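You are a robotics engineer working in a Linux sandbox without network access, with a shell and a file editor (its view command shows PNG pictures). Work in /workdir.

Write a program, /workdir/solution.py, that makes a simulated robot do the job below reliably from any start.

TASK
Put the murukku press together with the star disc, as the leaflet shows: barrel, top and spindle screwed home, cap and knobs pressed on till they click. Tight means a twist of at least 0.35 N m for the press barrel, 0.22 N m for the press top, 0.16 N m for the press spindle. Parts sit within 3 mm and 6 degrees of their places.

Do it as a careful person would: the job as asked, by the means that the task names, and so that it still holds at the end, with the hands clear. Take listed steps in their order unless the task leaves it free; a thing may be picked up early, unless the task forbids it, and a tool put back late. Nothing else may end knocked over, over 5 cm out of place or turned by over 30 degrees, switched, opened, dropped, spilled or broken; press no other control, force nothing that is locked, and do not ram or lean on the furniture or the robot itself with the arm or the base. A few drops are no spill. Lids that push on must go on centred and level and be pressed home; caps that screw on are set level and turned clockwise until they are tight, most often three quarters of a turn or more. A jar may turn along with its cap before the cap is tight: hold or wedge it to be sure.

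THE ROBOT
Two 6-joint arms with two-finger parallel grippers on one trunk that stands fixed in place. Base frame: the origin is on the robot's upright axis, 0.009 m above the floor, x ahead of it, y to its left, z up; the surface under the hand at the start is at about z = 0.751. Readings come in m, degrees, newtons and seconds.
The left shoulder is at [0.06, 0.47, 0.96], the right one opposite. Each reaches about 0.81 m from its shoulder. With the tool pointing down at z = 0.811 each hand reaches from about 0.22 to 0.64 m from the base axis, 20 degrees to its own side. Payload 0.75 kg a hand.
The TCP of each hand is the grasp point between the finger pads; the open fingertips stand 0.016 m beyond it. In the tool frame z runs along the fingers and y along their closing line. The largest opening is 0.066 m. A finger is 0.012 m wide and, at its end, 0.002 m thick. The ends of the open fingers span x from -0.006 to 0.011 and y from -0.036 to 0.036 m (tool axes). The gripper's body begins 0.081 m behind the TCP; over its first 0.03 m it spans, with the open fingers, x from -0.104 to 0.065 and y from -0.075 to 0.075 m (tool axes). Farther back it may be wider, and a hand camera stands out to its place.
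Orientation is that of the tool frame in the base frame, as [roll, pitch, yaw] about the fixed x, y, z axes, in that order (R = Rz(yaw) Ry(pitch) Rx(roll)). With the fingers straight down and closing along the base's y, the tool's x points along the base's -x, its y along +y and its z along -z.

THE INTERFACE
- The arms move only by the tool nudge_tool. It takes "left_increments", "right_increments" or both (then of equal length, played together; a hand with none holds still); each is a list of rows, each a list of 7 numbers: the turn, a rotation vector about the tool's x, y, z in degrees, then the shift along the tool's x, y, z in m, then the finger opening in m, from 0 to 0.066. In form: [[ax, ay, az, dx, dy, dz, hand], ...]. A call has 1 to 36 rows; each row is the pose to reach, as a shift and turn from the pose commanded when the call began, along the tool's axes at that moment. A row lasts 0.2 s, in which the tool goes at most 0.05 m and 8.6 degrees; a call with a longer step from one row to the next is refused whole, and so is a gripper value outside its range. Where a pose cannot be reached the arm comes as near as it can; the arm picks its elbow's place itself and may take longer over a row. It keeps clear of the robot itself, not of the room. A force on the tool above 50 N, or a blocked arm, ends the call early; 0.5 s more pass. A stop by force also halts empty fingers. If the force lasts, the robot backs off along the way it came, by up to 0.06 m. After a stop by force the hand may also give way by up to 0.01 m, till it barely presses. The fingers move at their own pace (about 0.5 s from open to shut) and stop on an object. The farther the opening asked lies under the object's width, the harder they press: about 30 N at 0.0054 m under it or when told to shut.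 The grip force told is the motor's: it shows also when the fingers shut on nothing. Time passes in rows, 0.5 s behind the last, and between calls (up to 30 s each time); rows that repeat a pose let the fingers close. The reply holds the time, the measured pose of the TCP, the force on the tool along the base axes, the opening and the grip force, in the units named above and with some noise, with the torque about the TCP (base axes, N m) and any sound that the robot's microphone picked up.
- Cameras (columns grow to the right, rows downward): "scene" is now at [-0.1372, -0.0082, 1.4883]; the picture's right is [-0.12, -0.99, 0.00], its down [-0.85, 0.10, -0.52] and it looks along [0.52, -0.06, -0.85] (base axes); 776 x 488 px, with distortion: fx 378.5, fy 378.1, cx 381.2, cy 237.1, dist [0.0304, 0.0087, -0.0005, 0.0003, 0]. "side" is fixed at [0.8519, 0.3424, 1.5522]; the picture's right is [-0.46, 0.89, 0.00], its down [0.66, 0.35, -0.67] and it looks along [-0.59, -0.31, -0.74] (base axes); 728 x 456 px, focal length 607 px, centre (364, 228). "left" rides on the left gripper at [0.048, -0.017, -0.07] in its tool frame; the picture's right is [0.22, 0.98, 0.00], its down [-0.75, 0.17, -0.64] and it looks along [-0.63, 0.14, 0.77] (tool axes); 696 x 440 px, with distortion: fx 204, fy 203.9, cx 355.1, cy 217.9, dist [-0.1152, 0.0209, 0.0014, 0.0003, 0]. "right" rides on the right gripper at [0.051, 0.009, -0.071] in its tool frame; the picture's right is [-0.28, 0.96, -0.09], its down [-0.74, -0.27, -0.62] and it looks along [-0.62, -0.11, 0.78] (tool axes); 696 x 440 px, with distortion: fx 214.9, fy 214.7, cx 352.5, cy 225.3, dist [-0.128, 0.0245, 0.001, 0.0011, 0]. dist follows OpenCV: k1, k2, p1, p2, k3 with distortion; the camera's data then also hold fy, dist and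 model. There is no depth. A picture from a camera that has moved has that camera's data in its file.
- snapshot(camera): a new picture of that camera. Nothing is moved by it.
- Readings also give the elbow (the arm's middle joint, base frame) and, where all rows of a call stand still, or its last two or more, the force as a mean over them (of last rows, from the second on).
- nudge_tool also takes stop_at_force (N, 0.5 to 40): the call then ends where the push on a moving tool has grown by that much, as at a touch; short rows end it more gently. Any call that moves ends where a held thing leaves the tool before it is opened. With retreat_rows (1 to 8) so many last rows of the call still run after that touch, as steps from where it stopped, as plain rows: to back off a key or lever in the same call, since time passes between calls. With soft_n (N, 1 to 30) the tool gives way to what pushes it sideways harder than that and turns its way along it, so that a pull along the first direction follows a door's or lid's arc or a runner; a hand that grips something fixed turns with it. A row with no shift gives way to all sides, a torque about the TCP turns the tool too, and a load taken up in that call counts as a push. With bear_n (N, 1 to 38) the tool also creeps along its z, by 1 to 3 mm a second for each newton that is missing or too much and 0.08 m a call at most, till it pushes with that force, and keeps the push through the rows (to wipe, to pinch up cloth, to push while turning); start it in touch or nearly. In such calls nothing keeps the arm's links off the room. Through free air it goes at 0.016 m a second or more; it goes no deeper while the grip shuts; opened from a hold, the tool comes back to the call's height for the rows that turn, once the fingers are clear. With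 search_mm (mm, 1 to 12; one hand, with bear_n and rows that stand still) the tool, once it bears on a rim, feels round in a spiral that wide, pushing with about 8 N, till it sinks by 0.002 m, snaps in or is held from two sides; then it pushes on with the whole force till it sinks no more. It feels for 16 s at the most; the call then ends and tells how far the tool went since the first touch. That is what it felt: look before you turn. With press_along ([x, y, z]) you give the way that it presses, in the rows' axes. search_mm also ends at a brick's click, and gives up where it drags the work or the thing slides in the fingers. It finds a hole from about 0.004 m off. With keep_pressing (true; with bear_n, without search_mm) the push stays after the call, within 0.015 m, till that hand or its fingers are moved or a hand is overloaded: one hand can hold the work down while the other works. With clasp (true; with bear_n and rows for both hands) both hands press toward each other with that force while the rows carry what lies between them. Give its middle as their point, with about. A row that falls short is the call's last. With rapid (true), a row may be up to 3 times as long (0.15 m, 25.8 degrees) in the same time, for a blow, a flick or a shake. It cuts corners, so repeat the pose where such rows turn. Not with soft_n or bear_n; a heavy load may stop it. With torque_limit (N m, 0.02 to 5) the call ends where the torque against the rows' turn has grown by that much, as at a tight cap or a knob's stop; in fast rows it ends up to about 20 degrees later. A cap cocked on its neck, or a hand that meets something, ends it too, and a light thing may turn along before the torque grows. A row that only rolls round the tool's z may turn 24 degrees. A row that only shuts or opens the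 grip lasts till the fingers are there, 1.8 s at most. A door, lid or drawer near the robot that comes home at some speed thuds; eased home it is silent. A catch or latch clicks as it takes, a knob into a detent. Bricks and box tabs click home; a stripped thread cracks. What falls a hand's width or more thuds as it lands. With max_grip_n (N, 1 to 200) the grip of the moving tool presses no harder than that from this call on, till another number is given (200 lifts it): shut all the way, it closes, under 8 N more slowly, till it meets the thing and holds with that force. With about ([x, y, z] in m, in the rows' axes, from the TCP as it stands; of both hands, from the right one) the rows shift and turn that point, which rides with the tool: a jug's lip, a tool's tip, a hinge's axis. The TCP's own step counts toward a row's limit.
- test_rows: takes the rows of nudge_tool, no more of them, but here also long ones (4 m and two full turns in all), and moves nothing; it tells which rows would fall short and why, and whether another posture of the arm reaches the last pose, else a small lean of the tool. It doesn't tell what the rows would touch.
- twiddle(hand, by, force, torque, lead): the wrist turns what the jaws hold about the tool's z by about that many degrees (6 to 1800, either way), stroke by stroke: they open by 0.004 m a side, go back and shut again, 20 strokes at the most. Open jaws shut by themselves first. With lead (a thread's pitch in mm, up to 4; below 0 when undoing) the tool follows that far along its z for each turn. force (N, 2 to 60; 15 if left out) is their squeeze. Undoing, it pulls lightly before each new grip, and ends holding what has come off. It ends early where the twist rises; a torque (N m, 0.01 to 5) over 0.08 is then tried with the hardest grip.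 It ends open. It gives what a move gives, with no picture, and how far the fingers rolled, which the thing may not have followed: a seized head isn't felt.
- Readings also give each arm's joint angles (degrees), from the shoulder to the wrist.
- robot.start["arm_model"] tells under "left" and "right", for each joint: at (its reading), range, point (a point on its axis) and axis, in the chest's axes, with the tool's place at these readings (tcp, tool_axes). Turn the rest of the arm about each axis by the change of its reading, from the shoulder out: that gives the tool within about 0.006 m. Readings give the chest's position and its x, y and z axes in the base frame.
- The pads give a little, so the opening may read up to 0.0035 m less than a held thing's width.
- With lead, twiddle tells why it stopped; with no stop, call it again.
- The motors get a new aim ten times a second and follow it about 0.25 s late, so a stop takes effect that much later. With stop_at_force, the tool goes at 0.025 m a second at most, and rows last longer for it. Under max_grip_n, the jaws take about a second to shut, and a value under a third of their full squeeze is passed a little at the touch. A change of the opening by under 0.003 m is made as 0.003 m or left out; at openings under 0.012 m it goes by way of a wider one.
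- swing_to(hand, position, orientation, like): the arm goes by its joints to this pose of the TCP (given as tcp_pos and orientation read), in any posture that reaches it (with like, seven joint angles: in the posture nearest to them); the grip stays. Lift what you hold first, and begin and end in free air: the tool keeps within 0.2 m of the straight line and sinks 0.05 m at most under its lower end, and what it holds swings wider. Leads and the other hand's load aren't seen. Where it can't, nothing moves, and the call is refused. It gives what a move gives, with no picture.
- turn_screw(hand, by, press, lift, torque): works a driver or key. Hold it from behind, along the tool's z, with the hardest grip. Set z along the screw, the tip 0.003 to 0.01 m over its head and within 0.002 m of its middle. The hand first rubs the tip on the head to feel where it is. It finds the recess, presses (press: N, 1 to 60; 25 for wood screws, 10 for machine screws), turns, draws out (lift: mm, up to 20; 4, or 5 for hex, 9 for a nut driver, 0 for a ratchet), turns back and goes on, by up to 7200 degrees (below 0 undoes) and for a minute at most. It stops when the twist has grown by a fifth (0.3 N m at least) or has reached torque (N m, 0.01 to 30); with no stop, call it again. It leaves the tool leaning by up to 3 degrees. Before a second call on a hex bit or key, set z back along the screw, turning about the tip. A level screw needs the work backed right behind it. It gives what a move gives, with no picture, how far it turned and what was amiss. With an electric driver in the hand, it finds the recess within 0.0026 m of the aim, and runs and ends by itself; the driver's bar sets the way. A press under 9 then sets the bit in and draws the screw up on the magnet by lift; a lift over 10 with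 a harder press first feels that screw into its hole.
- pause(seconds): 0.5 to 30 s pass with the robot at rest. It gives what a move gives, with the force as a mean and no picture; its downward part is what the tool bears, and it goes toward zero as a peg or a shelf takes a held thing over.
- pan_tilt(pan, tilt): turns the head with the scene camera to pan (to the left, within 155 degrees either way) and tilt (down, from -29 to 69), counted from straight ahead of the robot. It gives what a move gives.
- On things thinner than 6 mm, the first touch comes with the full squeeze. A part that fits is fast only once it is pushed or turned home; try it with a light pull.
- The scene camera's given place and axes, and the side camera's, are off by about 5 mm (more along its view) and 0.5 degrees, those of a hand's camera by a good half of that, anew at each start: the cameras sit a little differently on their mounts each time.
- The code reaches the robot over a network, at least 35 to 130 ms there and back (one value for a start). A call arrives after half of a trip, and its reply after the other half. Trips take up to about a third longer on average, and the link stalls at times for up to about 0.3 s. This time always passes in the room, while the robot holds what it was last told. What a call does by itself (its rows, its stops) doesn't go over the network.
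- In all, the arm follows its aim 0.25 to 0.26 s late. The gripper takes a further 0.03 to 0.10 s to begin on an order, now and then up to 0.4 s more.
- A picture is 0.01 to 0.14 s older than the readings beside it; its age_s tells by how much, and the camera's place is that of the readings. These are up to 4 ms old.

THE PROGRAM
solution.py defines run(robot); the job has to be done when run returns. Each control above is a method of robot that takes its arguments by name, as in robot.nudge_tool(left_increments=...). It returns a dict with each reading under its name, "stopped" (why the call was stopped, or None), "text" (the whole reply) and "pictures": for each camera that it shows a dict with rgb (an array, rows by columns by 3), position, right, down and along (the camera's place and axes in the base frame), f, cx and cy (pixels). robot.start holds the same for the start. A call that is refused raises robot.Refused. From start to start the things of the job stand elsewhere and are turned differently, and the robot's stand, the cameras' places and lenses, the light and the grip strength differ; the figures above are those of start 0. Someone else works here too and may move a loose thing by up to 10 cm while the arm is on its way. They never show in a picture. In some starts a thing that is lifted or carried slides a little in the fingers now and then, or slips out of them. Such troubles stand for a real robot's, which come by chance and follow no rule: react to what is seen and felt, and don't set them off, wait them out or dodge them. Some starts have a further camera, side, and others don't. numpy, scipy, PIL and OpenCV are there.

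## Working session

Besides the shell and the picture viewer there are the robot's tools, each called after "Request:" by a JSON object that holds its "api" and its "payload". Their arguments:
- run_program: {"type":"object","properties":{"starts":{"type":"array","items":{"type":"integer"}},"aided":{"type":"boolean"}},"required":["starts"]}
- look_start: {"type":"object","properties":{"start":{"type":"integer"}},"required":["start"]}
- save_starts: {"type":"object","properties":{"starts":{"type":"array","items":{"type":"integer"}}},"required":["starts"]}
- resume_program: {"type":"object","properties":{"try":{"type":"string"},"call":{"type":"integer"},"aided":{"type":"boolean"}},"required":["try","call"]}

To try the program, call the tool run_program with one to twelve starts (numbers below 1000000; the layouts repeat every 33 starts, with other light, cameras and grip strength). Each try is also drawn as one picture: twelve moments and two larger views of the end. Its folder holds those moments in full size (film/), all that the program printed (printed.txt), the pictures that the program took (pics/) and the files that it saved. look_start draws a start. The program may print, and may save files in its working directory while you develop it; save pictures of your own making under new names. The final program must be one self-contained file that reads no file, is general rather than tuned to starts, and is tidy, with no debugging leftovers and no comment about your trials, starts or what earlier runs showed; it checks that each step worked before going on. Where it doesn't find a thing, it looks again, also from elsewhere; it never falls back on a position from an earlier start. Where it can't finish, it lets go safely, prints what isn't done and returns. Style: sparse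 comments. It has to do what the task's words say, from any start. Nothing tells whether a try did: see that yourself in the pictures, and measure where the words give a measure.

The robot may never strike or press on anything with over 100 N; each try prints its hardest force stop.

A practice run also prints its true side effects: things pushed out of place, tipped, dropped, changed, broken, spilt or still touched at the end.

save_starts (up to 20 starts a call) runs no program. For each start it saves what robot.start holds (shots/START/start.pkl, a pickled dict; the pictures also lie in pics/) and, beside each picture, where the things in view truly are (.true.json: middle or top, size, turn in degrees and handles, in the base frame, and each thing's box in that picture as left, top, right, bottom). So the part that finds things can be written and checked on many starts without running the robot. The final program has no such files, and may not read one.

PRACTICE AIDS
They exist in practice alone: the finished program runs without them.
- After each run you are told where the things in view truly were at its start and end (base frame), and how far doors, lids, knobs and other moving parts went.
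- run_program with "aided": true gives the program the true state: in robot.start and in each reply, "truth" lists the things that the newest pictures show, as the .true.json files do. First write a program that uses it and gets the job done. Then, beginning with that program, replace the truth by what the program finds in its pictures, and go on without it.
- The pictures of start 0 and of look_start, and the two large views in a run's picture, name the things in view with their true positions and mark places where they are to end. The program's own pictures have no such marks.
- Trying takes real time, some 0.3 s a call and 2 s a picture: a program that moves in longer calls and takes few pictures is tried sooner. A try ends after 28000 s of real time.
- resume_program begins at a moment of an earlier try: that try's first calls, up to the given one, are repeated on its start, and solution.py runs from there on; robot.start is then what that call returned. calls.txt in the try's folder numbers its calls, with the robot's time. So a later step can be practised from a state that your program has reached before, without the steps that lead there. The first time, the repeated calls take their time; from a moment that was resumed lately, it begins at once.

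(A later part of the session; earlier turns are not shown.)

```bash
cd /workdir && cat src/20_view.py src/25_shapes.py src/26_parts.py
```

```text
# ---------------------------------------------------------------- pictures

def sample(image, pixels, mode=cv2.INTER_LINEAR):
    """The image at pixels (..., 2); zero outside it."""
    flat = np.asarray(pixels, np.float32).reshape(-1, 2)
    padded = np.zeros((len(flat) // 1024 + 1, 1024, 2), np.float32)
    padded.reshape(-1, 2)[:len(flat)] = flat
    out = cv2.remap(image, padded, None, mode)
    return out.reshape((-1,) + image.shape[2:])[:len(flat)].reshape(pixels.shape[:-1] + image.shape[2:])


def tone_of(rgb):
    return cv2.GaussianBlur(cv2.log(rgb.astype(np.float32) + 40), (0, 0), 0.5)


def grain_of(tone, faint=0.015):
    """Edge direction as a doubled angle, of length near 1 on a clear edge, and how speckled the picture is."""
    gx, gy = (cv2.Sobel(tone, -1, *d, scale=1 / 8) for d in ((1, 0), (0, 1)))
    xx, xy, yy = (cv2.transform(a * b, np.ones((1, 3)) / 3) for a, b in ((gx, gx), (gx, gy), (gy, gy)))
    c, s, power = xx - yy, 2 * xy, xx + yy
    level = 0.5 * (power + cv2.dilate(power, np.ones((3, 3)))) + faint ** 2
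    speckle = cv2.blur(power, (3, 3)) - cv2.magnitude(cv2.blur(c, (3, 3)), cv2.blur(s, (3, 3)))
    return np.array([c / level, s / level, speckle / (speckle + 0.04 ** 2)])


class View:
    """A picture with its camera."""

    def __init__(self, picture, chain=None, q=None, opening=None):
        self.rgb = np.ascontiguousarray(picture['rgb'], np.uint8)
        self.focal = np.array([picture['f'], picture.get('fy', picture['f'])], float)
        self.centre = np.array([picture['cx'], picture['cy']], float) - 0.5
        self.dist = np.array(picture.get('dist', np.zeros(5)), float)
        axes = np.array([picture['right'], picture['down'], picture['along']], float).T
        self.read = self.pose = pose(picture['position'], Rotation.from_matrix(axes).as_matrix())
        self.chain, self.q, self.opening = chain, q, opening
        self.free = np.ones(self.rgb.shape[:2], np.uint8)
        if chain:
            self.pose = chain.camera(q, self.read, chain.errors)
            self.mask_fingers()

    def mask_fingers(self, *hands):
        """Marks what is hidden by the camera's own fingers, and by those of these hands (pose, opening)."""
        h, w = self.free.shape
        self.free = np.pad(np.ones((h - 6, w - 6), np.uint8), 3)
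        rays = self.rays(grid(np.arange(1.5, h, 4), np.arange(1.5, w, 4))[:, ::-1])
        for tool, opening in ((self.chain.tool(self.q), self.opening), *hands):
            for side in (1, -1):
                corners = apply(tool, (FINGER.reshape(-1, 3) + opening / 2 * Y) * [1, side, 1])
                cone = ConvexHull(np.vstack([corners - pos(self.pose), 0 * X]))
                outside = (rays @ cone.equations[abs(cone.equations[:, 3]) < 1e-9, :3].T).max(1)
                self.free &= cv2.resize(outside.reshape(-1, (w + 2) // 4), (w, h)) > 0.014

    def relative(self, frame):
        view = copy(self)
        view.pose = inverse(frame) @ self.pose
        return view

    def project(self, points):
        c = (points - pos(self.pose)) @ rot(self.pose)
        depth = np.maximum(c[..., 2], 1e-3)
        x, y = c[..., 0] / depth, c[..., 1] / depth
        k1, k2, p1, p2, k3 = self.dist
        r = x * x + y * y
        gain = 1 + r * (k1 + r * (k2 + r * k3))
        u = np.stack([x * gain + 2 * p1 * x * y + p2 * (r + 2 * x * x),
                      y * gain + 2 * p2 * x * y + p1 * (r + 2 * y * y)], -1) * self.focal + self.centre
        return np.where(((depth < 0.004) | (r > 9))[..., None], -1e4, u)

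    def rays(self, pixels):
        flat = ((np.asarray(pixels, float) - self.centre) / self.focal).reshape(-1, 1, 2)
        xy = cv2.undistortPointsIter(flat, np.eye(3), self.dist, None, None, (3, 30, 1e-6))[:, 0]
        return (unit(np.c_[xy, np.ones(len(xy))]) @ rot(self.pose).T).reshape(np.shape(pixels)[:-1] + (3,))

    def shows(self, points):
        return sample(self.free, self.project(points), cv2.INTER_NEAREST) > 0

    def scale_at(self, point):
        """Metres to a pixel."""
        return norm(point - pos(self.pose)) / self.focal[0]

    def normals(self, points, tangents):
        """The pixels of edge points, and the edges' normals there."""
        pixels = self.project(points)
        along = unit(self.project(points + 1e-4 * tangents) - pixels)
        return pixels, along[..., ::-1] * [1, -1]

    def patch(self, pixels, margin):
        """The picture's tone round these pixels, and where that part begins."""
        size = self.free.shape[::-1]
        low = np.clip(pixels.min(0) - margin, 0, np.subtract(size, 2)).astype(int)
        high = np.clip(pixels.max(0) + margin, low + 2, size).astype(int)
        return tone_of(self.rgb[low[1]:high[1], low[0]:high[0]]), low

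    def edge_match(self, points, tangents):
        pixels, n = self.normals(points, tangents)
        tone, corner = self.patch(pixels, 5)
        grain = sample(np.dstack(grain_of(tone)), pixels - corner)
        return grain[..., 0] * (n[..., 0] ** 2 - n[..., 1] ** 2) + grain[..., 1] * 2 * n[..., 0] * n[..., 1]

    def nearest_edges(self, pixels, normals, reach):
        """How far along each normal the likeliest edge lies, and how clear it is."""
        offsets = np.arange(-np.ceil(2 * reach + 2), np.ceil(2 * reach + 2) + 0.1, 0.5)
        line = pixels[:, None] + offsets[:, None] * normals[:, None]
        aside = normals[:, None, ::-1] * [1, -1]
        tone, corner = self.patch(pixels, offsets[-1] + 5)
        light = np.exp(sum(sample(tone, line - corner + k * aside, cv2.INTER_CUBIC) for k in (-1, 0, 1)) / 3)
        slope = np.sqrt(((light[:, 2:] - light[:, :-2]) ** 2).mean(2))
        before, here, after = slope[:, :-2], slope[:, 1:-1], slope[:, 2:]
        peak = (here >= before) & (here > after) & (sample(self.free, line[:, 2:-2], cv2.INTER_NEAREST) > 0)
        where = offsets[2:-2] + 0.25 * (after - before) / np.maximum(2 * here - before - after, 1e-6) * peak
        contrast = here / light[:, 2:-2].mean(2)
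        clear = peak * contrast ** 2 / (contrast ** 2 + 0.02 ** 2)
        best = np.arange(len(pixels)), np.argmax(clear * contrast ** 0.3 * np.exp(-0.5 * (where / reach) ** 2), 1)
        return where[best], clear[best]


def fit_edges(edges, x, spread, reaches):
    """Moves parameters x till a model's edges lie on the pictures'. Returns them and their covariance.

    edges(x) yields (view, place, tangents), where place(x) gives the edge points."""
    centre, spread = np.array(x, float), np.asarray(spread, float)
    x, cover = centre.copy(), np.diag(spread ** 2)
    for reach in reaches:
        rows, misses, weights = [np.zeros((0, len(x)))], [[]], [[]]
        for view, place, tangents in edges(x):
            if len(tangents):
                pixels, normals = view.normals(place(x), tangents)
                miss, weight = view.nearest_edges(pixels, normals, reach)
                moved = view.project(np.array([place(x + d) for d in np.diag(spread * 1e-3)]))
                rows.append(((moved - pixels) * normals).sum(2).T * 1e3)
                misses.append(miss)
                weights.append(weight)
        rows, misses, weights = np.vstack(rows), np.concatenate(misses), np.concatenate(weights)
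        step = np.zeros(len(x))
        for width in (1.0, 0.6, 0.4, 0.4):
            w = weights / (1 + ((misses - rows @ step) / max(reach * width, 0.6)) ** 2) ** 2
            inv = np.linalg.inv((rows.T * w) @ rows + np.eye(len(x)))
            step = inv @ ((rows.T * w) @ misses - (x - centre) / spread)
        x, cover = x + step * spread, inv * np.outer(spread, spread)
    return x, cover


# ---------------------------------------------------------------- shapes

class Lathe:
    """A profile (radius, height; mm, anticlockwise) turned about z, drawn out along x by stretch and set at x."""
    CELL, BORDER = 0.25 * MM, 30 * MM

    def __init__(self, profile, stretch=0, x=0):
        self.profile, self.stretch, self.x = np.array(profile, float) * MM, stretch * MM, x * MM

    @cached_property
    def field(self):
        size = ((self.profile.max(0) + [self.BORDER, 2 * self.BORDER]) / self.CELL).astype(int)
        solid = np.zeros(size[::-1], np.uint8)
        cv2.fillPoly(solid, [np.int32((self.profile + [0, self.BORDER]) / self.CELL * 16)], 1, shift=4)
        outside, inside = ndimage.distance_transform_edt(1 - solid), ndimage.distance_transform_edt(solid)
        return np.float32((outside - inside + solid) * self.CELL)

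    def distance(self, p):
        r = np.hypot(np.maximum(abs(p[..., 0] - self.x) - self.stretch, 0), p[..., 1])
        cell = np.stack([r, p[..., 2] + self.BORDER], -1) / self.CELL
        within = np.clip(cell, 0, np.array(self.field.shape[::-1]) - 1.01)
        return sample(self.field, within) + norm(cell - within) * self.CELL

    def edges(self, eye, spacing):
        """Points and tangents of the creases and outlines that face the eye, and the profile index of each."""
        eye = eye - self.x * X
        ahead = np.roll(self.profile, -1, 0) - self.profile
        normal = unit(ahead[:, ::-1] * [1, -1])
        earlier = np.roll(normal, 1, 0)
        radius = self.profile[:, 0]
        counts = np.ceil((2 * np.pi * radius + 4 * self.stretch) / spacing * (radius > 0)).astype(int)
        k = np.repeat(np.arange(len(radius)), counts)
        r, share = radius[k], np.concatenate([(np.arange(n) + 0.5) / n for n in counts if n])
        half, run = np.where(share < 0.5, 1, -1), share % 0.5 * (2 * np.pi * r + 4 * self.stretch)
        angle = np.minimum(run / r, np.pi)
        out = half[:, None] * np.c_[np.sin(angle), -np.cos(angle), 0 * r]
        points = r[:, None] * out + np.c_[half * (self.stretch - run + angle * r), 0 * r, self.profile[k, 1]]
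        sight = unit(eye - points)
        sight = np.c_[(sight * out).sum(1), sight[:, 2]]
        a, b = (sight * normal[k]).sum(1), (sight * earlier[k]).sum(1)
        convex = (earlier[:, 0] * normal[:, 1] > earlier[:, 1] * normal[:, 0])[k]
        sharp = ((normal * earlier).sum(1) < 0.65)[k]
        keep = (a * b < 0) & convex | (a > 0) & (b > 0) & sharp
        found = [(points[keep], np.cross(Z, out[keep]), k[keep].astype(float))]

        counts = np.round(norm(ahead) / spacing * (radius > 0)).astype(int)
        k = np.repeat(np.arange(len(radius)), counts)
        share = np.concatenate([(np.arange(n) + 0.5) / max(n, 1) for n in counts])
        r, z = (self.profile[k] + share[:, None] * ahead[k]).T
        with np.errstate(all='ignore'):
            swing = np.arccos((r + (z - eye[2]) * normal[k, 1] / normal[k, 0]) / norm(eye[:2]))
        keep = np.isfinite(swing) & (normal[k, 0] > 0)
        for side in (1, -1):
            angle = np.arctan2(eye[1], eye[0]) + side * swing[keep]
            out = np.c_[np.cos(angle), np.sin(angle), 0 * angle]
            points = r[keep, None] * out + np.c_[np.sign(out[:, 0]) * self.stretch, 0 * angle, z[keep]]
            found.append((points, unit(ahead[k[keep], :1] * out + ahead[k[keep], 1:] * Z), (k + share)[keep]))
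        points, tangents, index = (np.concatenate(column) for column in zip(*found))
        return points + self.x * X, tangents, index


class Slab:
    """A board, by the pose of its underside and its sides in mm."""

    def __init__(self, at, sides):
        self.at, self.half = at, np.array(sides) * MM / 2
        self.middle, self.extent = apply(at, self.half * Z), norm(self.half)

    def distance(self, points):
        beyond = abs((points - self.middle) @ rot(self.at)) - self.half
        return norm(np.maximum(beyond, 0)) + np.minimum(beyond.max(-1), 0)


class Thing:
    """A part where it is believed to be."""

    def __init__(self, kind, at, scale=1.0):
        self.kind, self.at, self.scale = kind, at, scale
        self.lathes = SHAPES[kind]

    def moved(self, at):
        return Thing(self.kind, at, self.scale)

    @property
    def height(self):
        return self.scale * max(lathe.profile[:, 1].max() for lathe in self.lathes)

    @property
    def radius(self):
        return self.scale * max(lathe.profile[:, 0].max() + lathe.stretch for lathe in self.lathes)

    @property
    def extent(self):
        return np.hypot(self.radius, self.height / 2)

    @property
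    def middle(self):
        return apply(self.at, self.height / 2 * Z)

    @property
    def tilt(self):
        return np.arccos(np.clip(axis_of(self.at)[2], -1, 1))

    def point(self, z, x=0):
        """A point of the part, given in mm of its drawing."""
        return apply(self.at, np.array([x, 0, z]) * MM * self.scale)

    def distance(self, points):
        local = (points - pos(self.at)) @ rot(self.at) / self.scale
        return self.scale * np.min([lathe.distance(local) for lathe in self.lathes], 0)

    def hides(self, points, eye):
        way = unit(eye - points)
        nearest = ((self.middle - points) * way).sum(1)
        test = (norm(points + nearest[:, None] * way - self.middle) < self.extent) & (nearest > -self.extent)
        if not test.any():
            return test
        first = np.maximum(nearest[test] - self.extent, 0.8 * MM)[:, None]
        lengths = first + (nearest[test, None] + self.extent - first) * np.linspace(0, 1, 36) ** 1.4
        hidden = np.zeros(len(points), bool)
        hidden[test] = (self.distance(points[test, None] + lengths[..., None] * way[test, None]) < -0.25 * MM).any(1)
        return hidden

    def edges(self, eye, spacing, others=()):
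        """The edge points and tangents that are seen from the eye."""
        local_eye = (eye - pos(self.at)) @ rot(self.at) / self.scale
        found = [lathe.edges(local_eye, max(spacing, self.extent / 30)) for lathe in self.lathes]
        points = apply(self.at, self.scale * np.vstack([f[0] for f in found]))
        tangents = np.vstack([f[1] for f in found]) @ rot(self.at).T
        for thing in (self, *others):
            seen = ~thing.hides(points, eye)
            points, tangents = points[seen], tangents[seen]
        return points, tangents

    def edges_in(self, view, others=()):
        points, tangents = self.edges(pos(view.pose), 2 * view.scale_at(self.middle), others)
        seen = view.shows(points)
        return points[seen], tangents[seen]

    def skin(self):
        """Points on the surface."""
        rings = [about(2, np.arange(12) * 30 * DEG)[:, None] @ np.insert(lathe.profile, 1, 0, 1)[..., None]
                 for lathe in self.lathes]
        points = [ring.reshape(-1, 3) + (lathe.x + lathe.stretch * np.sign(ring.reshape(-1, 3))) * X
                  for ring, lathe in zip(rings, self.lathes)]
        return apply(self.at, self.scale * np.vstack(points))

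    def flipped(self):
        return self.moved(self.at @ pose(self.height * Z, about(0, np.pi)))

    def levelled(self):
        """The thing stood straight, on whichever end is lower."""
        r = uprighting(axis_of(self.at) * np.sign(axis_of(self.at)[2]))
        return self.moved(pose(self.middle, r) @ pose(-self.middle) @ self.at)

    def agreement(self, views, others=()):
        """How well the views' edges bear the thing out, from 0 to 1."""
        edges = [(view, *self.edges_in(view, others)) for view in views]
        return np.concatenate([np.zeros(10)] + [view.edge_match(p, t) for view, p, t in edges if len(p)]).mean()

    def fitted(self, *arguments, **options):
        return fit_together([self], *arguments, **options)[0]


def fit_together(things, views, shift, tilt=0, reaches=(3, 1.5, 1), others=(), growth=0):
    """The things, moved as one onto their edges in the views; shift, tilt and growth tell how far they may be off."""
    middle = things[-1].middle

    def placed(x):
        r = turn(x[3:6])
        return [Thing(t.kind, pose(middle + x[:3] + (1 + x[6]) * r @ (pos(t.at) - middle), r @ rot(t.at)),
                      t.scale * (1 + x[6])) for t in things]

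    def edges(x):
        group = placed(x)
        for view in views:
            found = [t.edges_in(view, [o for o in (*group, *others) if o is not t]) for t in group]
            points, tangents = (np.vstack(column) for column in zip(*found))
            local = (points - middle - x[:3]) @ turn(x[3:6]) / (1 + x[6])
            yield view, lambda y, local=local: middle + y[:3] + (1 + y[6]) * local @ turn(y[3:6]).T, tangents

    spread = np.r_[shift * np.ones(3), tilt * np.ones(3), growth] + 1e-6
    return placed(fit_edges(edges, np.zeros(7), spread, reaches)[0])


SHAPES = {
    'stand': [Lathe([(0, 0), (70, 0), (74.8, 3), (74.8, 11), (71.5, 14.2), (0, 14.2)]),
              Lathe([(18.3, 59.3), (33.8, 59.3), (33.8, 76), (25.5, 76), (25.5, 64.6), (18.3, 64.6)])],
    'disc': [Lathe([(0, 0), (23.5, 0), (23.9, 2.5), (0, 2.5)])],
    'barrel': [Lathe([(22, 0), (24.5, 0), (24.5, 11.6), (27.8, 11.6), (27.8, 17), (25, 17), (25, 75), (22, 75)])],
    'piston': [Lathe([(0, 0), (20, 0), (21.2, 1), (21.2, 8.3), (7, 8.3), (7, 57.3), (10, 57.3), (10, 72.2), (0, 72.2)])],
    'top': [Lathe([(25.7, 0), (28.8, 0), (28.8, 14.5), (26.9, 16), (13, 16), (13, 31.3), (12.1, 32), (6.1, 32),
                   (6.1, 12.3), (25.7, 12.3)])],
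    'spindle': [Lathe([(0, 0), (4, 0), (5.4, 1.5), (5.4, 49.2), (11, 49.2), (11, 61), (5.4, 61), (5.4, 72.7),
                       (3.2, 72.7), (3.2, 79.7), (2, 81), (0, 81)])],
    'handle': [Lathe([(5.4, 0), (10.9, 0), (10.9, 12), (5.4, 12)]),
               Lathe([(0, 0.6), (6.8, 0.6), (6.8, 8), (0, 8)], stretch=54),
               Lathe([(0, 8), (3.4, 8), (3.4, 23), (2.6, 24), (0, 24)], x=53.1),
               Lathe([(0, 8), (3.4, 8), (3.4, 23), (2.6, 24), (0, 24)], x=-53.1)],
    'cap': [Lathe([(4, 0), (8.8, 0), (8.8, 9), (6.1, 11.8), (0, 11.8), (0, 9), (4, 9)])],
    'knob': [Lathe([(4.3, 0), (8.5, 0), (8.8, 6.3), (11, 15.5), (11.4, 21.2), (11, 26.2), (7.8, 30.8), (0, 30.8),
                    (0, 17), (4.3, 17)])],
    'holder': [Lathe([(6.7, 0), (14.8, 0), (14.8, 30), (6.7, 30)])],
    'bottle cap': [Lathe([(0, 0), (18.5, 0), (18.5, 51), (0, 51)])],
}
SHAPES['spare disc'] = SHAPES['disc']
```

```bash
cd /workdir && cat src/60_grasp.py dev/main.py dev/rec.py dev/f2.py
```

```text
# ---------------------------------------------------------------- picking up and setting down

PAD = np.array([3, 0, 16]) * MM
LEANS = np.arange(-170, 181, 10) * DEG
# Where a part is gripped: height and width there, how far the fingertips reach past that point (mm), and a penalty.
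Hold = namedtuple('Hold', 'height width bite penalty', defaults=[0])
HOLDS = {'disc': [Hold(1.2, 47.5, 3.5), Hold(1.2, 47.5, 0, 3), Hold(1.2, 47.5, -1, 6)],
         'barrel': [Hold(48, 50, 9), Hold(62, 50, 7, 1), Hold(28, 50, 7, 1)],
         'piston': [Hold(65, 20, 6), Hold(46, 14, 4, 3), Hold(4.5, 42.4, 3, 3)],
         'top': [Hold(27, 26, 4), Hold(8, 57.6, 5, 2)],
         'spindle': [Hold(55, 22, 4), Hold(36, 10.8, 3, 2)],
         'handle': [Hold(7.5, 21.8, 3), Hold(8.5, 21.8, 2, 1), Hold(4, 21.8, 3, 2)],
         'cap': [Hold(7, 17.6, 3), Hold(7, 17.6, 1.5, 1), Hold(3.5, 17.6, 2, 2)],
         'knob': [Hold(20.5, 22.8, 5), Hold(20.5, 22.8, 2.5, 1)]}
BEST_LEAN = {'disc': 5 * DEG, 'piston': 10 * DEG, 'top': 25 * DEG, 'handle': 20 * DEG, 'cap': 25 * DEG}
Grasp = namedtuple('Grasp', 'cost thing arm hold tool opening', defaults=[np.inf] + 5 * [None])


def grasps(thing, hold, leans, spins):
    """Tool poses (leans, spins) at a part. The lean is between the fingers and the part's axis."""
    r = about(2, spins) @ about(1, -np.asarray(leans, float))[:, None] @ DOWN
    return thing.at @ pose(hold.height * MM * thing.scale * Z - r @ (PAD - hold.bite * MM * Z), r)


def opening_for(thing, hold, spare):
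    return min((hold.width * thing.scale + spare) * MM, WIDE)


def grasp_costs(bench, arm, tools, opening, rises, **options):
    roll = tools[..., 2, 1]
    sane = (axis_of(tools)[..., 2] < 0.2) & (abs(roll) < 0.55)
    costs = np.full(sane.shape, np.inf)
    costs[sane] = bench.cost(arm, tools[sane], opening, rises, **options) + 8 * roll[sane] ** 2
    return costs


def plan_grasp(bench, thing, onward, skip=()):
    """The best grasp; onward(arm, hold) tells for each lean what it costs to go on with it."""
    best, spins = Grasp(), np.arange(0, 360, 180 if thing.kind == 'handle' else 15) * DEG
    for hold in HOLDS[thing.kind]:
        tools = grasps(thing, hold, LEANS, spins)
        for arm in bench.bot.arms:
            for spare, penalty in ((14, 0), (9, 0.5), (5, 1.5)):
                rest = onward(arm, hold) + hold.penalty + penalty
                some = rest < best.cost
                if some.any():
                    opening = opening_for(thing, hold, spare)
                    costs = grasp_costs(bench, arm, tools[some], opening, (0, 0.012, 0.028, 0.045), thing=thing, skip=skip)
                    costs += rest[some, None]
                    if costs.min() < best.cost:
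                        best = Grasp(costs.min(), thing, arm, hold, tools[some].reshape(-1, 4, 4)[costs.argmin()], opening)
    return best


def likeliest(guesses, views, shift, tilt, others):
    """The guess that the views bear out best once it is fitted, and how well; the first wins a near tie."""
    fits = [guess.fitted(views, shift, tilt, (5, 3, 1.5, 1), others) for guess in guesses]
    scores = np.array([fit.agreement(views, others) for fit in fits])
    best = np.argmax(scores - 0.03 * (np.arange(len(fits)) > 0))
    note('   likeliest', best, scores[0], scores[best], scores[-1], (fits[best].middle - guesses[0].middle) / MM)
    return fits[best], scores[best]


def pick_up(bench, grasp):
    """The part in the tool's frame; None if it lay otherwise than was thought, so that another grasp is needed."""
    _, thing, arm, hold, tool, opening = grasp
    bench.park(arm.other)
    arm.grip(opening + 0.01)
    bench.go(arm, arm.solve(shifted(tool, 0.045 * Z), arm.solve(tool)[4]))
    others, views, seen = [t for t in bench.solids if t is not thing], [], thing
    tilt = 0 if thing.kind != 'handle' and np.sin(thing.tilt) < 0.02 else np.array([1.5, 1.5, 5]) * DEG
    for rise in (0.022, 0.005):
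        views.append(arm.look())
        guesses = [seen.moved(shifted(seen.at, d)) for d in grid([0, -6, 6], [0, -6, 6], [0]) * MM]
        guesses += [seen.flipped()] * (thing.kind in ('barrel', 'spindle', 'knob'))
        seen, score = likeliest(guesses, views, np.array([3, 3, 0.3]) * MM, tilt, others)
        bench.loose = [t for t in bench.loose if t in others] + [seen] * int(score > 0.17)
        if score <= 0.17 or norm(seen.middle - thing.middle) > 4 * MM or axis_of(seen.at) @ axis_of(thing.at) < 0.98:
            arm.move(shifted(tool, 0.045 * Z))
            return None
        target = seen.at @ inverse(thing.at) @ tool
        arm.asked = opening
        arm.move(shifted(target, rise * Z))
    arm.settle(target, pos(target), 5, across=0.7 * MM, up=0.7 * MM)
    note('   at', step_between(target, arm.at)[:3] / MM)
    held = seen.moved(inverse(arm.at) @ seen.at)
    gripped = held.point(hold.height)
    squared = turn(np.cross(axis_of(held.at), unit(axis_of(held.at) * [1, 0, 1])))
    held = held.moved(shifted(turned(held.at, squared, gripped), -gripped * Y))
    misfit = arm.grip(0) - opening_for(thing, hold, -1)
    note('   grip', misfit / MM)
    if abs(misfit) > 3 * MM:
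        arm.grip(opening)
        arm.move(shifted(target, 0.045 * Z))
        return None
    bench.loose.remove(seen)
    arm.load, arm.hold = held, hold
    arm.move(shifted(target, 0.045 * Z), 0.007)
    return held


def place_for(bench, arm, at, rises, arc=0):
    """The tool pose that puts the load at this pose, turned about its own axis as suits the arm best."""
    tools = at @ pose(r=about(2, np.arange(0, 360, 7.5) * DEG)) @ inverse(arm.load.at)
    costs = with_arc(grasp_costs(bench, arm, tools, opening_for(arm.load, arm.hold, 8), rises), arc // 7.5)
    if not np.isfinite(costs.min()):
        raise Trouble('it is held so that it cannot be put in place')
    return tools[costs.argmin()]


def with_arc(costs, steps):
    """Costs over a full turn of spins, raised where the hand can't go on clockwise for so many steps."""
    return costs + sum(np.minimum(np.roll(costs, k + 1, -1), 4) for k in range(int(steps))) / max(steps, 1)


def free_spots(bench, thing):
    """Level places where the thing has room, the best first."""
    spots = apply(bench.front, grid(np.arange(0.045, 0.27, 0.015), np.arange(-0.42, 0.42, 0.015), [0]))
    rim = spots[:, None] + (thing.extent + 4 * MM) * about(2, np.arange(12) * 30 * DEG)[..., 0]
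    raised = np.any([board.distance(rim * [1, 1, 0] + board.middle * Z) < 0 for board in bench.boards], 0)
    spots[:, 2] = bench.level + 8 * MM * bench.scale * raised[:, 0]
    spots = spots[raised.all(1) | ~raised.any(1)]
    room = np.min([norm((spots - t.middle)[:, :2]) - norm((t.skin() - t.middle)[:, :2]).max()
                   for t in bench.solids if t is not thing]
                  + [(spots - pos(bench.card)) @ axis_of(bench.card), 0.02 - bench.astray(spots),
                     (spots - pos(bench.front)) @ rot(bench.front)[:, 0]], 0) - thing.extent
    merit = np.minimum(room, 0.035) - 0.06 * norm(spots - pos(bench.press[0].at))
    chosen = []
    for k in np.argsort(-merit):
        if room[k] > 8 * MM and all(norm(spots[k] - spot) > 0.07 for spot in chosen):
            chosen.append(spots[k])
    return chosen


def ways_to_rest(thing, spot):
    tilts = [0] if thing.kind == 'handle' else [84] if thing.kind == 'spindle' else LOOKS[thing.kind][1][:2]
    return [t.moved(shifted(t.at, spot)) for t in resting(thing.kind, thing.scale, tilts, 45 * DEG)]


def set_down(bench, arm, rest):
    tool = place_for(bench, arm, shifted(rest.at, MM * Z), (0, 0.02, 0.04))
    bench.park(arm.other)
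    bench.go(arm, arm.solve(shifted(tool, 0.04 * Z), arm.solve(tool)[4]), arm.load)
    arm.move(shifted(tool, 0.006 * Z))
    arm.move(shifted(tool, -0.002 * Z), 0.002)
    if arm.holding:
        bench.loose.append(arm.load.moved(shifted(tool, -MM * Z) @ arm.load.at))
    arm.grip(arm.opening + 0.009)
    arm.load = None
    arm.move(shifted(tool, 0.04 * Z), 0.006)


def put_aside(bench, arm):
    """Sets the load down wherever that can be done."""
    for spot in free_spots(bench, arm.load):
        for rest in ways_to_rest(arm.load, spot):
            try:
                place_for(bench, arm, shifted(rest.at, MM * Z), (0, 0.02, 0.04))
            except Trouble:
                continue
            return set_down(bench, arm, rest)
    raise Trouble('there is no room to set it down')


def plan_shift(bench, thing, onward):
    """A grasp and a place to rest the thing, from where it can be taken as it has to be."""
    best, spins = (np.inf, None, None), np.arange(0, 360, 15) * DEG
    for spot in free_spots(bench, thing)[:10]:
        for rest in ways_to_rest(thing, spot):
            @cache
            def lowering(arm, hold, rest=rest):
                return grasp_costs(bench, arm, grasps(rest, hold, LEANS, spins), opening_for(thing, hold, 9),
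                                   (0, 0.02, 0.045), skip=[thing]).min(1)

            first = plan_grasp(bench, thing, lowering)
            if first.cost < best[0]:
                total = first.cost + plan_grasp(bench, rest, onward, [thing]).cost
                if total < best[0]:
                    best = total, first, rest
        if best[0] < 12:
            break
    return best

_B = []
_N = {'stand': 'press stand', 'disc': 'star disc', 'piston': 'press piston', 'handle': 'cross handle', 'barrel': 'press barrel', 'top': 'press top', 'spindle': 'press spindle', 'cap': 'spindle cap', 'knob': 'wooden knob'}
def note(*a):
    b = _B[0]; T = b.bot.robot.truth; x = []
    if T and a[0].strip() in ('load', 'INSPECT', 'TIGHT', 'TROUBLE', 'stroke'):
        st = [t for t in T if t['name'] == 'press stand']; k = STEPS[min(len(b.press) - 1, 8)]; ps = [t for t in T if t['name'] == _N[k]]
        if st and ps:
            p = max(ps, key=lambda t: t['centre'][2]); x = ['T', np.int32(np.round((np.array(p['centre']) - st[0]['centre']) / MM)), 'y%d t%d' % (p['yaw'], p['tilt']), 'S', np.int32(np.round(np.array(st[0]['centre'][:2]) / MM)), 'y%d' % st[0]['yaw']]
    say(*[np.round(v, 1) if isinstance(v, np.ndarray) else v for v in a], *x)
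def _key(r): return 'mark_%d_%d_%d.pkl' % (r['clock'], r['left_tcp_pos'][2] * 1e3, r['right_tcp_pos'][2] * 1e3)
def mark(b, name):
    r = b.bot.call('pause', seconds=.5); tt = lambda l: [(t.kind, t.at, t.scale) for t in l]
    _pk.dump((r['clock'], r['left_tcp_pos'] + r['right_tcp_pos'], b.level, b.scale, b.card, b.front, tt(b.press), tt(b.loose), [(x.at, x.half * 2 / MM) for x in b.boards],
              [{k: getattr(a, k) for k in ('errors', 'aim', 'bias', 'going', 'asked', 'white', 'parked')} | {'eye': vars(a.eye) | {'chain': None}} for a in b.bot.arms],
              {k: b.bot.robot.start[k] for k in ('arm_model', 'pictures', 'chest position')}), open('mark_%d.pkl' % b.bot.robot.n, 'wb'))
    say('MARK', name, b.bot.robot.n, 'clock', int(r['clock']), 'real', int(_time.time() - _T0))
def restore(robot):
    import glob
    S = [_pk.load(open(f, 'rb')) for f in glob.glob('/workdir/runs/%s*/mark_*.pkl' % open('/workdir/tmp/from').read().strip())]; r = robot.start
    S = min(S, key=lambda s: abs(s[0] - r['clock']) + 1e3 * norm(np.subtract(s[1], r['left_tcp_pos'] + r['right_tcp_pos']))); say('resumed', S[0], r['clock'])
    r.update(S[-1]); b = Bench(Bot(robot)); b.level, b.scale, b.card, b.front = S[2:6]; b.unseen = 0
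    b.press, b.loose = [[Thing(*t) for t in l] for l in S[6:8]]; b.boards = [Slab(*x) for x in S[8]]
    for a, d in zip(b.bot.arms, S[9]): vars(a.eye).update(d.pop('eye')); vars(a).update(d)
    return b
_T0 = _time.time()
def run(robot):
    robot = Rec(robot)
    try:
        if robot.start['clock'] > 1: bench = restore(robot); _B.append(bench)
        else: bench = Bench(Bot(robot)); _B.append(bench); survey(bench); mark(bench, 'survey')
        for kind in STEPS[len(bench.press) - 1:]:
            say('====', kind); Fitting(bench, kind).carry_out(); mark(bench, kind)
        say('ALL DONE')
    except Exception:
        say(*[l for l in _tb.format_exc().split('\n') if '~' not in l and '^' not in l][-5:])

import pickle as _pk, os as _os, traceback as _tb, time as _time
np.set_printoptions(precision=2, suppress=True, linewidth=220)
class Rec:
    def __init__(s, robot):
        s._r = robot; s.Refused = robot.Refused; s.start = dict(robot.start); s.n = 0; s.f = open('log.pkl', 'wb'); s.truth = {}
        s._log('start', {}, s.start)
    def _log(s, name, kw, rep):
        r = dict(rep); r['pictures'] = {c: {k: v for k, v in p.items() if k != 'rgb'} for c, p in (rep.get('pictures') or {}).items()}
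        if rep.get('truth'): s.truth = rep['truth']
        _pk.dump((s.n, name, kw, r), s.f); s.f.flush()
    def __getattr__(s, name):
        def f(**kw):
            s.n += 1; rep = getattr(s._r, name)(**kw); s._log(name, kw, rep); return rep
        return f
_out = open('out.txt', 'w')
def _fmt(x): return "%.3g" % x if isinstance(x, (float, np.floating)) else "(" + " ".join(map(_fmt, x)) + ")" if isinstance(x, (tuple, list)) else str(x)
def say(*a): print(*map(_fmt, a), file=_out, flush=True)
def run(robot):
    robot = Rec(robot); b = restore(robot); _B.append(b)
    for a in b.bot.arms: a.swing(a.q)
    b.press = [t.moved(shifted(t.at, np.array([4, 12, 0]) * MM)) for t in b.press]
    f = Fitting(b, 'barrel'); f.arm = arm = b.bot.arms[0]; f.part = Thing('barrel', pose(f.spot(66.3)), b.scale); f.inspect(); f.clear()
    hold = HOLDS['barrel'][0]; foot = pos(f.part.at); arm, stroke = plan_strokes(b, f.part, hold, .063, 75); start = shifted(stroke[len(stroke) // 2 - 2], foot)
    come_down(b, arm, start, .063, 1); arm.move(start); arm.grip(0); start = arm.at; q = arm.q; say(b.bot.reply['left_gripper_force'])
    def tell(*a):
        F = arm.force; tw = arm.twist(foot); v = arm.look(); G = [f.part.moved(shifted(f.part.at, d * MM * Z)) for d in (0, -3, 3, -6, 6)]; G = [g.fitted([v], np.array([1, 1, 3]) * MM) for g in G]; g = max(G, key=lambda g: g.agreement([v]))
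        note('load', *a, step_between(start, arm.at) / np.r_[[MM] * 3, [DEG] * 3], F, tw, 'seen', (g.middle - f.part.middle) / MM)
    tell(0)
    for F in (0, 4, 8, 12, 16, 20):
        w = np.r_[0, 0, -F, 0, 0, 0]; arm.going = np.sign(arm.bending(q, np.r_[0, 0, -1, 0, 0, 0])) * [0, 1, 1, 0, 0, 0]; q0 = arm.q; arm.q = q; aim = arm.aims_for(q[None])[0]; arm.q = q0
        arm.send([aim + arm.bending(q, w)] * 4); tell(F)
    for k in range(1, 9):
        arm.send([aim + arm.solve(turned(start, about(2, -1.5 * k * DEG), foot), 1) - q + arm.bending(q, w)] * 4); tell('k', k)
    for F in (16, 12, 8, 4, 0, -4):
        k += 1; arm.send([aim + arm.solve(turned(start, about(2, -1.5 * k * DEG), foot), 1) - q + arm.bending(q, np.r_[0, 0, -F, 0, 0, 0])] * 4); tell(F)
```

View /workdir/start0/pics/000_side.png

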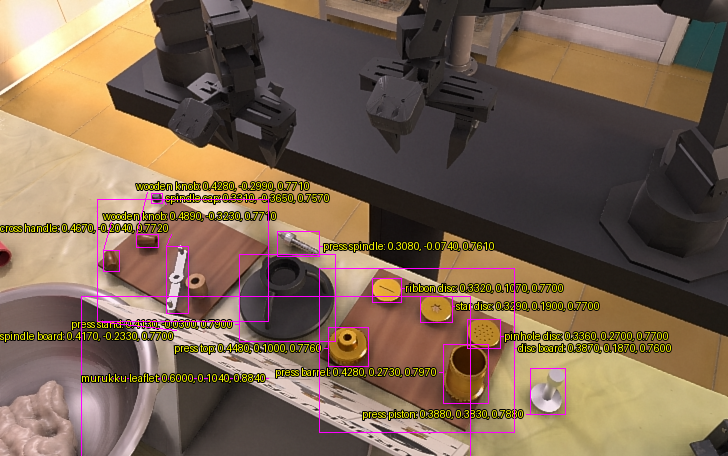

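```bash
cd /workdir && ./show 030 && ./show 029 | tail -32 && grep -n "def hold_down" -A16 dev/aid.py; ls runs/029*/ runs/030*/ | head -30
```

```text
## /workdir/runs/030_start6/out.txt
resumed 164 386
 INSPECT 5 0.508 -0.847 0.524 0.537 T [ 0 0 66] y-178 t0 S [422 41] y114
 strokes left 330 0
32.4
load 0 [0. 0. 0. 0. 0. 0.] [-7.5 9.5 1. ] -0.0602 seen [ 0.1 -0.2 1. ] T [ 0 0 66] y-178 t0 S [422 41] y114
load 0 [ 0.3 0.2 -0. -0. -0.1 -0. ] [ 9. -10.4 11.7] -0.0546 seen [ 0.2 -0.2 0.9] T [ 0 0 66] y-178 t0 S [422 41] y114
load 4 [ 0.2 0.2 0.1 0. -0.1 -0. ] [-6.8 7.6 6. ] -0.0103 seen [ 0.1 -0. 0.9] T [ 0 0 66] y-178 t0 S [422 41] y114
load 8 [ 0.3 0.3 -0.1 -0. -0.1 -0.2] [ 3.1 -3.9 14. ] -0.0661 seen [0.1 0. 0.7] T [ 0 0 66] y-178 t0 S [422 41] y114
load 12 [-0.9 1.5 -4.8 0.4 0.2 -0.9] [ 5.1 -5.9 16.1] -0.238 seen [-0.3 0.9 0.8] T [ 0 0 66] y-173 t0 S [421 42] y119
load 16 [-1.4 2.2 -8.2 0.4 0.3 -0.4] [ 9.2 -11.3 21.8] -0.116 seen [-0.3 1.1 0.6] T [ 0 0 66] y-173 t0 S [421 42] y119
load 20 [ -3.1 4. -13.8 1.3 1.1 -0.1] [-4.3 5.7 17.5] -0.034 seen [-0.8 -0.1 0.6] T [ 0 0 66] y-172 t0 S [420 43] y120
load k 1 [ -3.3 4.3 -14.6 1.3 1.1 -0.7] [ 6.9 -9.2 20.4] 0.27 seen [ 0.6 0.5 -0.4] T [ 0 0 66] y-172 t0 S [420 43] y120
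load k 2 [ -4. 4.5 -16.7 1.6 1.5 -1.8] [-3.5 3.6 17.2] 0.354 seen [ 1.3 0.8 -0.7] T [ 0 0 66] y-173 t0 S [420 44] y119
load k 3 [ -4. 4.4 -16.7 1.6 1.6 -2.7] [-7.7 9. 16.7] 0.396 seen [ 0.8 0.5 -0.4] T [ 0 0 66] y-174 t0 S [420 44] y119
load k 4 [ -3.9 4.7 -16.7 1.6 1.6 -4.4] [-8.3 9.3 16.2] 0.41 seen [ 0.5 0.3 -0.1] T [ 0 0 66] y-176 t0 S [420 44] y117
load k 5 [ -3.8 4.9 -16.7 1.6 1.7 -5.8] [-8.2 8.9 16.3] 0.444 seen [ 0.4 0.2 -0. ] T [ 0 0 66] y-177 t0 S [420 44] y116
load k 6 [ -3.8 5.2 -16.6 1.7 1.7 -7.2] [-7.8 8.3 17.4] 0.456 seen [ 1.4 1.1 -2.5] T [ 0 0 66] y-179 t0 S [420 44] y115
load k 7 [ -3.7 5.4 -16.7 1.7 1.7 -8.5] [-1.5 1. 20.1] 0.465 seen [0.3 0.3 0.1] T [ 0 0 66] y-180 t0 S [420 45] y114
load k 8 [ -3.5 5.5 -16.6 1.7 1.7 -10.3] [ 0. -1. 19.9] 0.451 seen [ 0.8 1.1 -2.3] T [ 0 0 66] y178 t0 S [420 45] y112
load 16 [ -3.4 5.6 -16.6 1.7 1.7 -11.8] [ 4.6 -6.5 16.9] 0.359 seen [ 1.3 0.9 -2.5] T [ 0 0 66] y177 t0 S [420 45] y111
load 12 [ -2.7 5.6 -16.7 1.7 1.6 -13.9] [ 1.2 -1.8 10.9] 0.286 seen [ 0.2 -0.1 0. ] T [ 0 0 66] y175 t0 S [421 45] y109
load 8 [ -2.2 4.9 -16.7 1.6 1.6 -15.8] [ 2.2 -1.6 9.1] 0.132 seen [-0.4 0.2 0.2] T [ 0 0 66] y173 t0 S [421 44] y107
load 4 [ -2. 4.6 -16.7 1.6 1.5 -16.8] [ 4.6 -5.9 5.2] 0.264 seen [-0.4 0.2 0.2] T [ 0 0 66] y172 t0 S [422 44] y106
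load 0 [ -1.9 4.7 -16.6 1.6 1.5 -18.7] [-1.8 3.4 -0.2] 0.0964 seen [-0.5 0.1 0.1] T [ 0 0 66] y170 t0 S [422 44] y104
load -4 [ -1.8 4.7 -16.6 1.6 1.5 -20.2] [-4.3 5.4 -1.3] 0.116 seen [-0.6 0.1 0.4] T [ 0 0 66] y168 t0 S [422 44] y102
 INSPECT 44 0.51 5.24 0.136 0.43 T [ 0 0 72] y-26 t0 S [419 33] y-95
 strokes left 330 0
 stroke 54 5.24 43 False [-1.3 0.9 -1.7] 0.0804 -2.9 T [ 0 0 70] y15 t0 S [419 35] y-96
 stroke 61 3.22 28 True [ 0.3 0.7 -2.8] 0.00209 1.2 T [ 0 0 69] y158 t0 S [419 35] y-97
 stroke 71 1.99 43 False [-0.7 1.2 -1.6] 0.0845 -1.9 T [ 0 0 67] y-164 t0 S [419 38] y-103
 stroke 79 0.498 43 False [ 1.1 1. -0.7] 0.163 -0.7 T [ 0 0 66] y-129 t0 S [422 39] y160
 stroke 86 0 29 True [ 1.4 3.1 -5.5] -0.225 5.7 T [ 0 0 66] y34 t0 S [422 41] y-35
 stroke 98 0 43 False [ 0.5 2.1 -0.6] 0.156 -7.5 T [ 0 0 66] y76 t0 S [424 44] y8
 INSPECT 110 0.714 -0.841 0.458 0.537 T [ 0 0 66] y76 t0 S [424 44] y7
 strokes left 330 0
 twist -2 0.0209 12.7 [ 0.1 0.1 0. -0. -0.1 0.1]
 twist -1 0.179 11.7 [-0.1 0.2 -0.5 0.1 0. 0.3]
 twist 0 0.037 10.8 [-0.9 1. -0.7 -0.1 -0.2 0.2]
 twist 1 0.237 13.9 [-1.4 1.4 -6.4 0.6 0.5 -1.4]
 twist 2 0.229 5.46 [-1.6 1.2 -6.5 0.6 0.5 -3.1]
 twist 3 0.188 1.42 [-2.7 1.4 -6.6 0.8 0.6 -5.6]
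 twist 4 0.171 2.22 [-3. 1.1 -6.6 0.8 0.5 -7.5]
 twist 5 0.188 2.17 [-3.7 0.3 -6.7 0.9 0.5 -9.9]
 twist 6 0.219 1.87 [ -4.2 -0.1 -6.7 0.9 0.4 -11.9]
 twist 7 0.129 2 [ -4.7 -0.5 -6.9 0.8 0.4 -14. ]
 twist 8 0.0848 0.34 [ -5.2 -0.4 -6.8 0.9 0.4 -15. ]
 twist 9 0.0819 0.62 [ -5.8 0. -6.9 1. 0.6 -16.8]
 twist 10 0.316 10.7 [ -5.6 -1. -6.9 0.8 0.4 -18.2]
 twist 11 0.166 3.3 [ -6. -0.7 -6.8 0.9 0.5 -19.5]
 twist 12 0.196 3.88 [ -6.6 -0.3 -7.1 1. 0.7 -20.9]
 twist 13 0.226 6.99 [ -6.7 -0.4 -7.1 1.1 0.7 -22.2]
 twist 14 0.206 7.67 [ -6.9 -0.5 -7.2 1.1 0.8 -24. ]
 twist 15 0.355 12 [ -7. -0.8 -7.4 0.9 0.8 -25.2]
 TIGHT 0.355 T [ 0 0 66] y52 t0 S [418 44] y-17
 INSPECT 147 0.275 -0.785 0.306 0.53 T [ 0 0 66] y52 t0 S [418 44] y-17
TROUBLE 147 it is not tight T [ 0 0 66] y52 t0 S [418 44] y-17
 self.recover() File "solution.py", line 1911, in recover raise Trouble('giving up') <run_path>.Trouble: giving up 
80:def hold_down(bench, hel, stand, F=25):
81-    bot = hel.bot; hel.grip(0); h = np.arctan2(*(pos(stand.at) - hel.shoulder)[1::-1]); t1 = _time.time()
82-    spot, head, lean, roll = (grid(np.arange(-90, 91, 30), [-30, 0, 30], [10, 20, 30, 40], np.arange(-150, 151, 30)) * DEG).T
83-    r = about(2, h + head) @ about(1, -lean) @ DOWN @ about(2, roll); p = stand.point(14.2) - .064 * stand.scale * about(2, h + spot)[..., 0]
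84-    T = pose(p - r @ PAD + .005 * Z, r); c = bench.cost(hel, T, 0, (0, .02)) + lean * 2 + abs(head); i = c.argmin(); say('helper', c[i], np.isfinite(c).sum(), np.array([spot[i], head[i], lean[i], roll[i]]) / DEG, _time.time() - t1); T = T[i]
85-    go(bench, hel, shifted(T, .02 * Z)); hel.move(T); hel.settle(T, across=MM, up=2 * MM, tries=2); hel.look(); f0 = force(hel); a0, q0, t0 = hel.aim, hel.q, hel.at; say('q', q0 / DEG)
86-    a0 = a0 + hel.solve(shifted(t0, -.003 * Z), q0[4]) - q0
87-    for f in range(0, 50, 5):
88-        hel.send([a0 + hel.bending(q0, np.r_[0, 0, -f, 0, 0, 0])] * 4); d = step_between(t0, hel.at) / U; say('helper', f, d, force(hel) - f0)
89-        if force(hel)[2] - f0[2] > F: break
90-
91-def screw(bench, arm, th, lean, pitch, n, grip=10):
92-    bot = arm.bot; lo, hi = arc(bench, arm, th, lean); lo += 10; hi -= 10; o = min(width_of(th) + .012, WIDE); arm.grip(o)
93-    t = at_spin(th, lean, hi)[0]; go(bench, arm, shifted(t, .03 * Z)); arm.move(t)
94-    for k in range(n):
95-        t = at_spin(th, lean, hi)[0]; say(step_between(t, arm.at) / U); arm.grip(0, grip); say(k, 'grip', arm.opening, bot.reply['clock'], int(_time.time()) % 10000); t0 = arm.at
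96-        sp = np.linspace(hi, lo, int((hi - lo) / 7) + 2)[1:]; T = shifted(at_spin(th, lean, sp), -pitch * (hi - sp)[:, None] / 360 * Z); s = arm.follow(arm.solve(T, 1), 1, torque_limit=.08); extra(bot)
runs/029_start6/:
calls.txt
film
film.png
log.pkl
out.txt
pics
printed.txt
solution.py

runs/030_start6/:
calls.txt
film
film.png
log.pkl
out.txt
pics
printed.txt
solution.py
```

```bash
cd /workdir && ls runs/030_start6/pics | head -40 | tr '\n' ' '; cat tmp/pics.py; ls runs/030_start6/film
```

```text
271_right.json 271_right.png 275_left.json 275_left.png 276_right.json 276_right.png 285_left.json 285_left.png 288_left.json 288_left.png 290_left.json 290_left.png 292_left.json 292_left.png 294_left.json 294_left.png 296_left.json 296_left.png 298_left.json 298_left.png 300_left.json 300_left.png 302_left.json 302_left.png 304_left.json 304_left.png 306_left.json 306_left.png 308_left.json 308_left.png 310_left.json 310_left.png 312_left.json 312_left.png 314_left.json 314_left.png 317_left.json 317_left.png 319_left.json 319_left.png from lib import *
import glob
L=readlog(glob.glob('runs/%s*'%sys.argv[1])[0]); f=float(sys.argv[2]); ims=[]
for n in sys.argv[3:]:
    for l in L:
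        if l[0]==int(n):
            for p in l[3]['pictures'].values(): ims.append(cv2.resize(cv2.imread(p['file'])[...,::-1],None,fx=f,fy=f,interpolation=cv2.INTER_AREA))
mont(ims,min(len(ims),2 if f>.55 else 3))
00_162s.png
01_180s.png
02_191s.png
03_214s.png
04_239s.png
05_252s.png
06_284s.png
07_300s.png
08_339s.png
09_385s.png
10_407s.png
11_438s.png
```

```bash
cd /workdir && ./py -c "
import cv2,numpy as np
d='runs/030_start6/'
a=cv2.imread(d+'pics/285_left.png');b=cv2.imread(d+'pics/310_left.png');c=cv2.imread(d+'film/11_438s.png');print(c.shape)
c=cv2.resize(c,(1392,int(c.shape[0]*1392/c.shape[1])))
cv2.imwrite('tmp/a.png',np.vstack([np.hstack([a,b]),c]))"
```

```text
(400, 640, 3)
```

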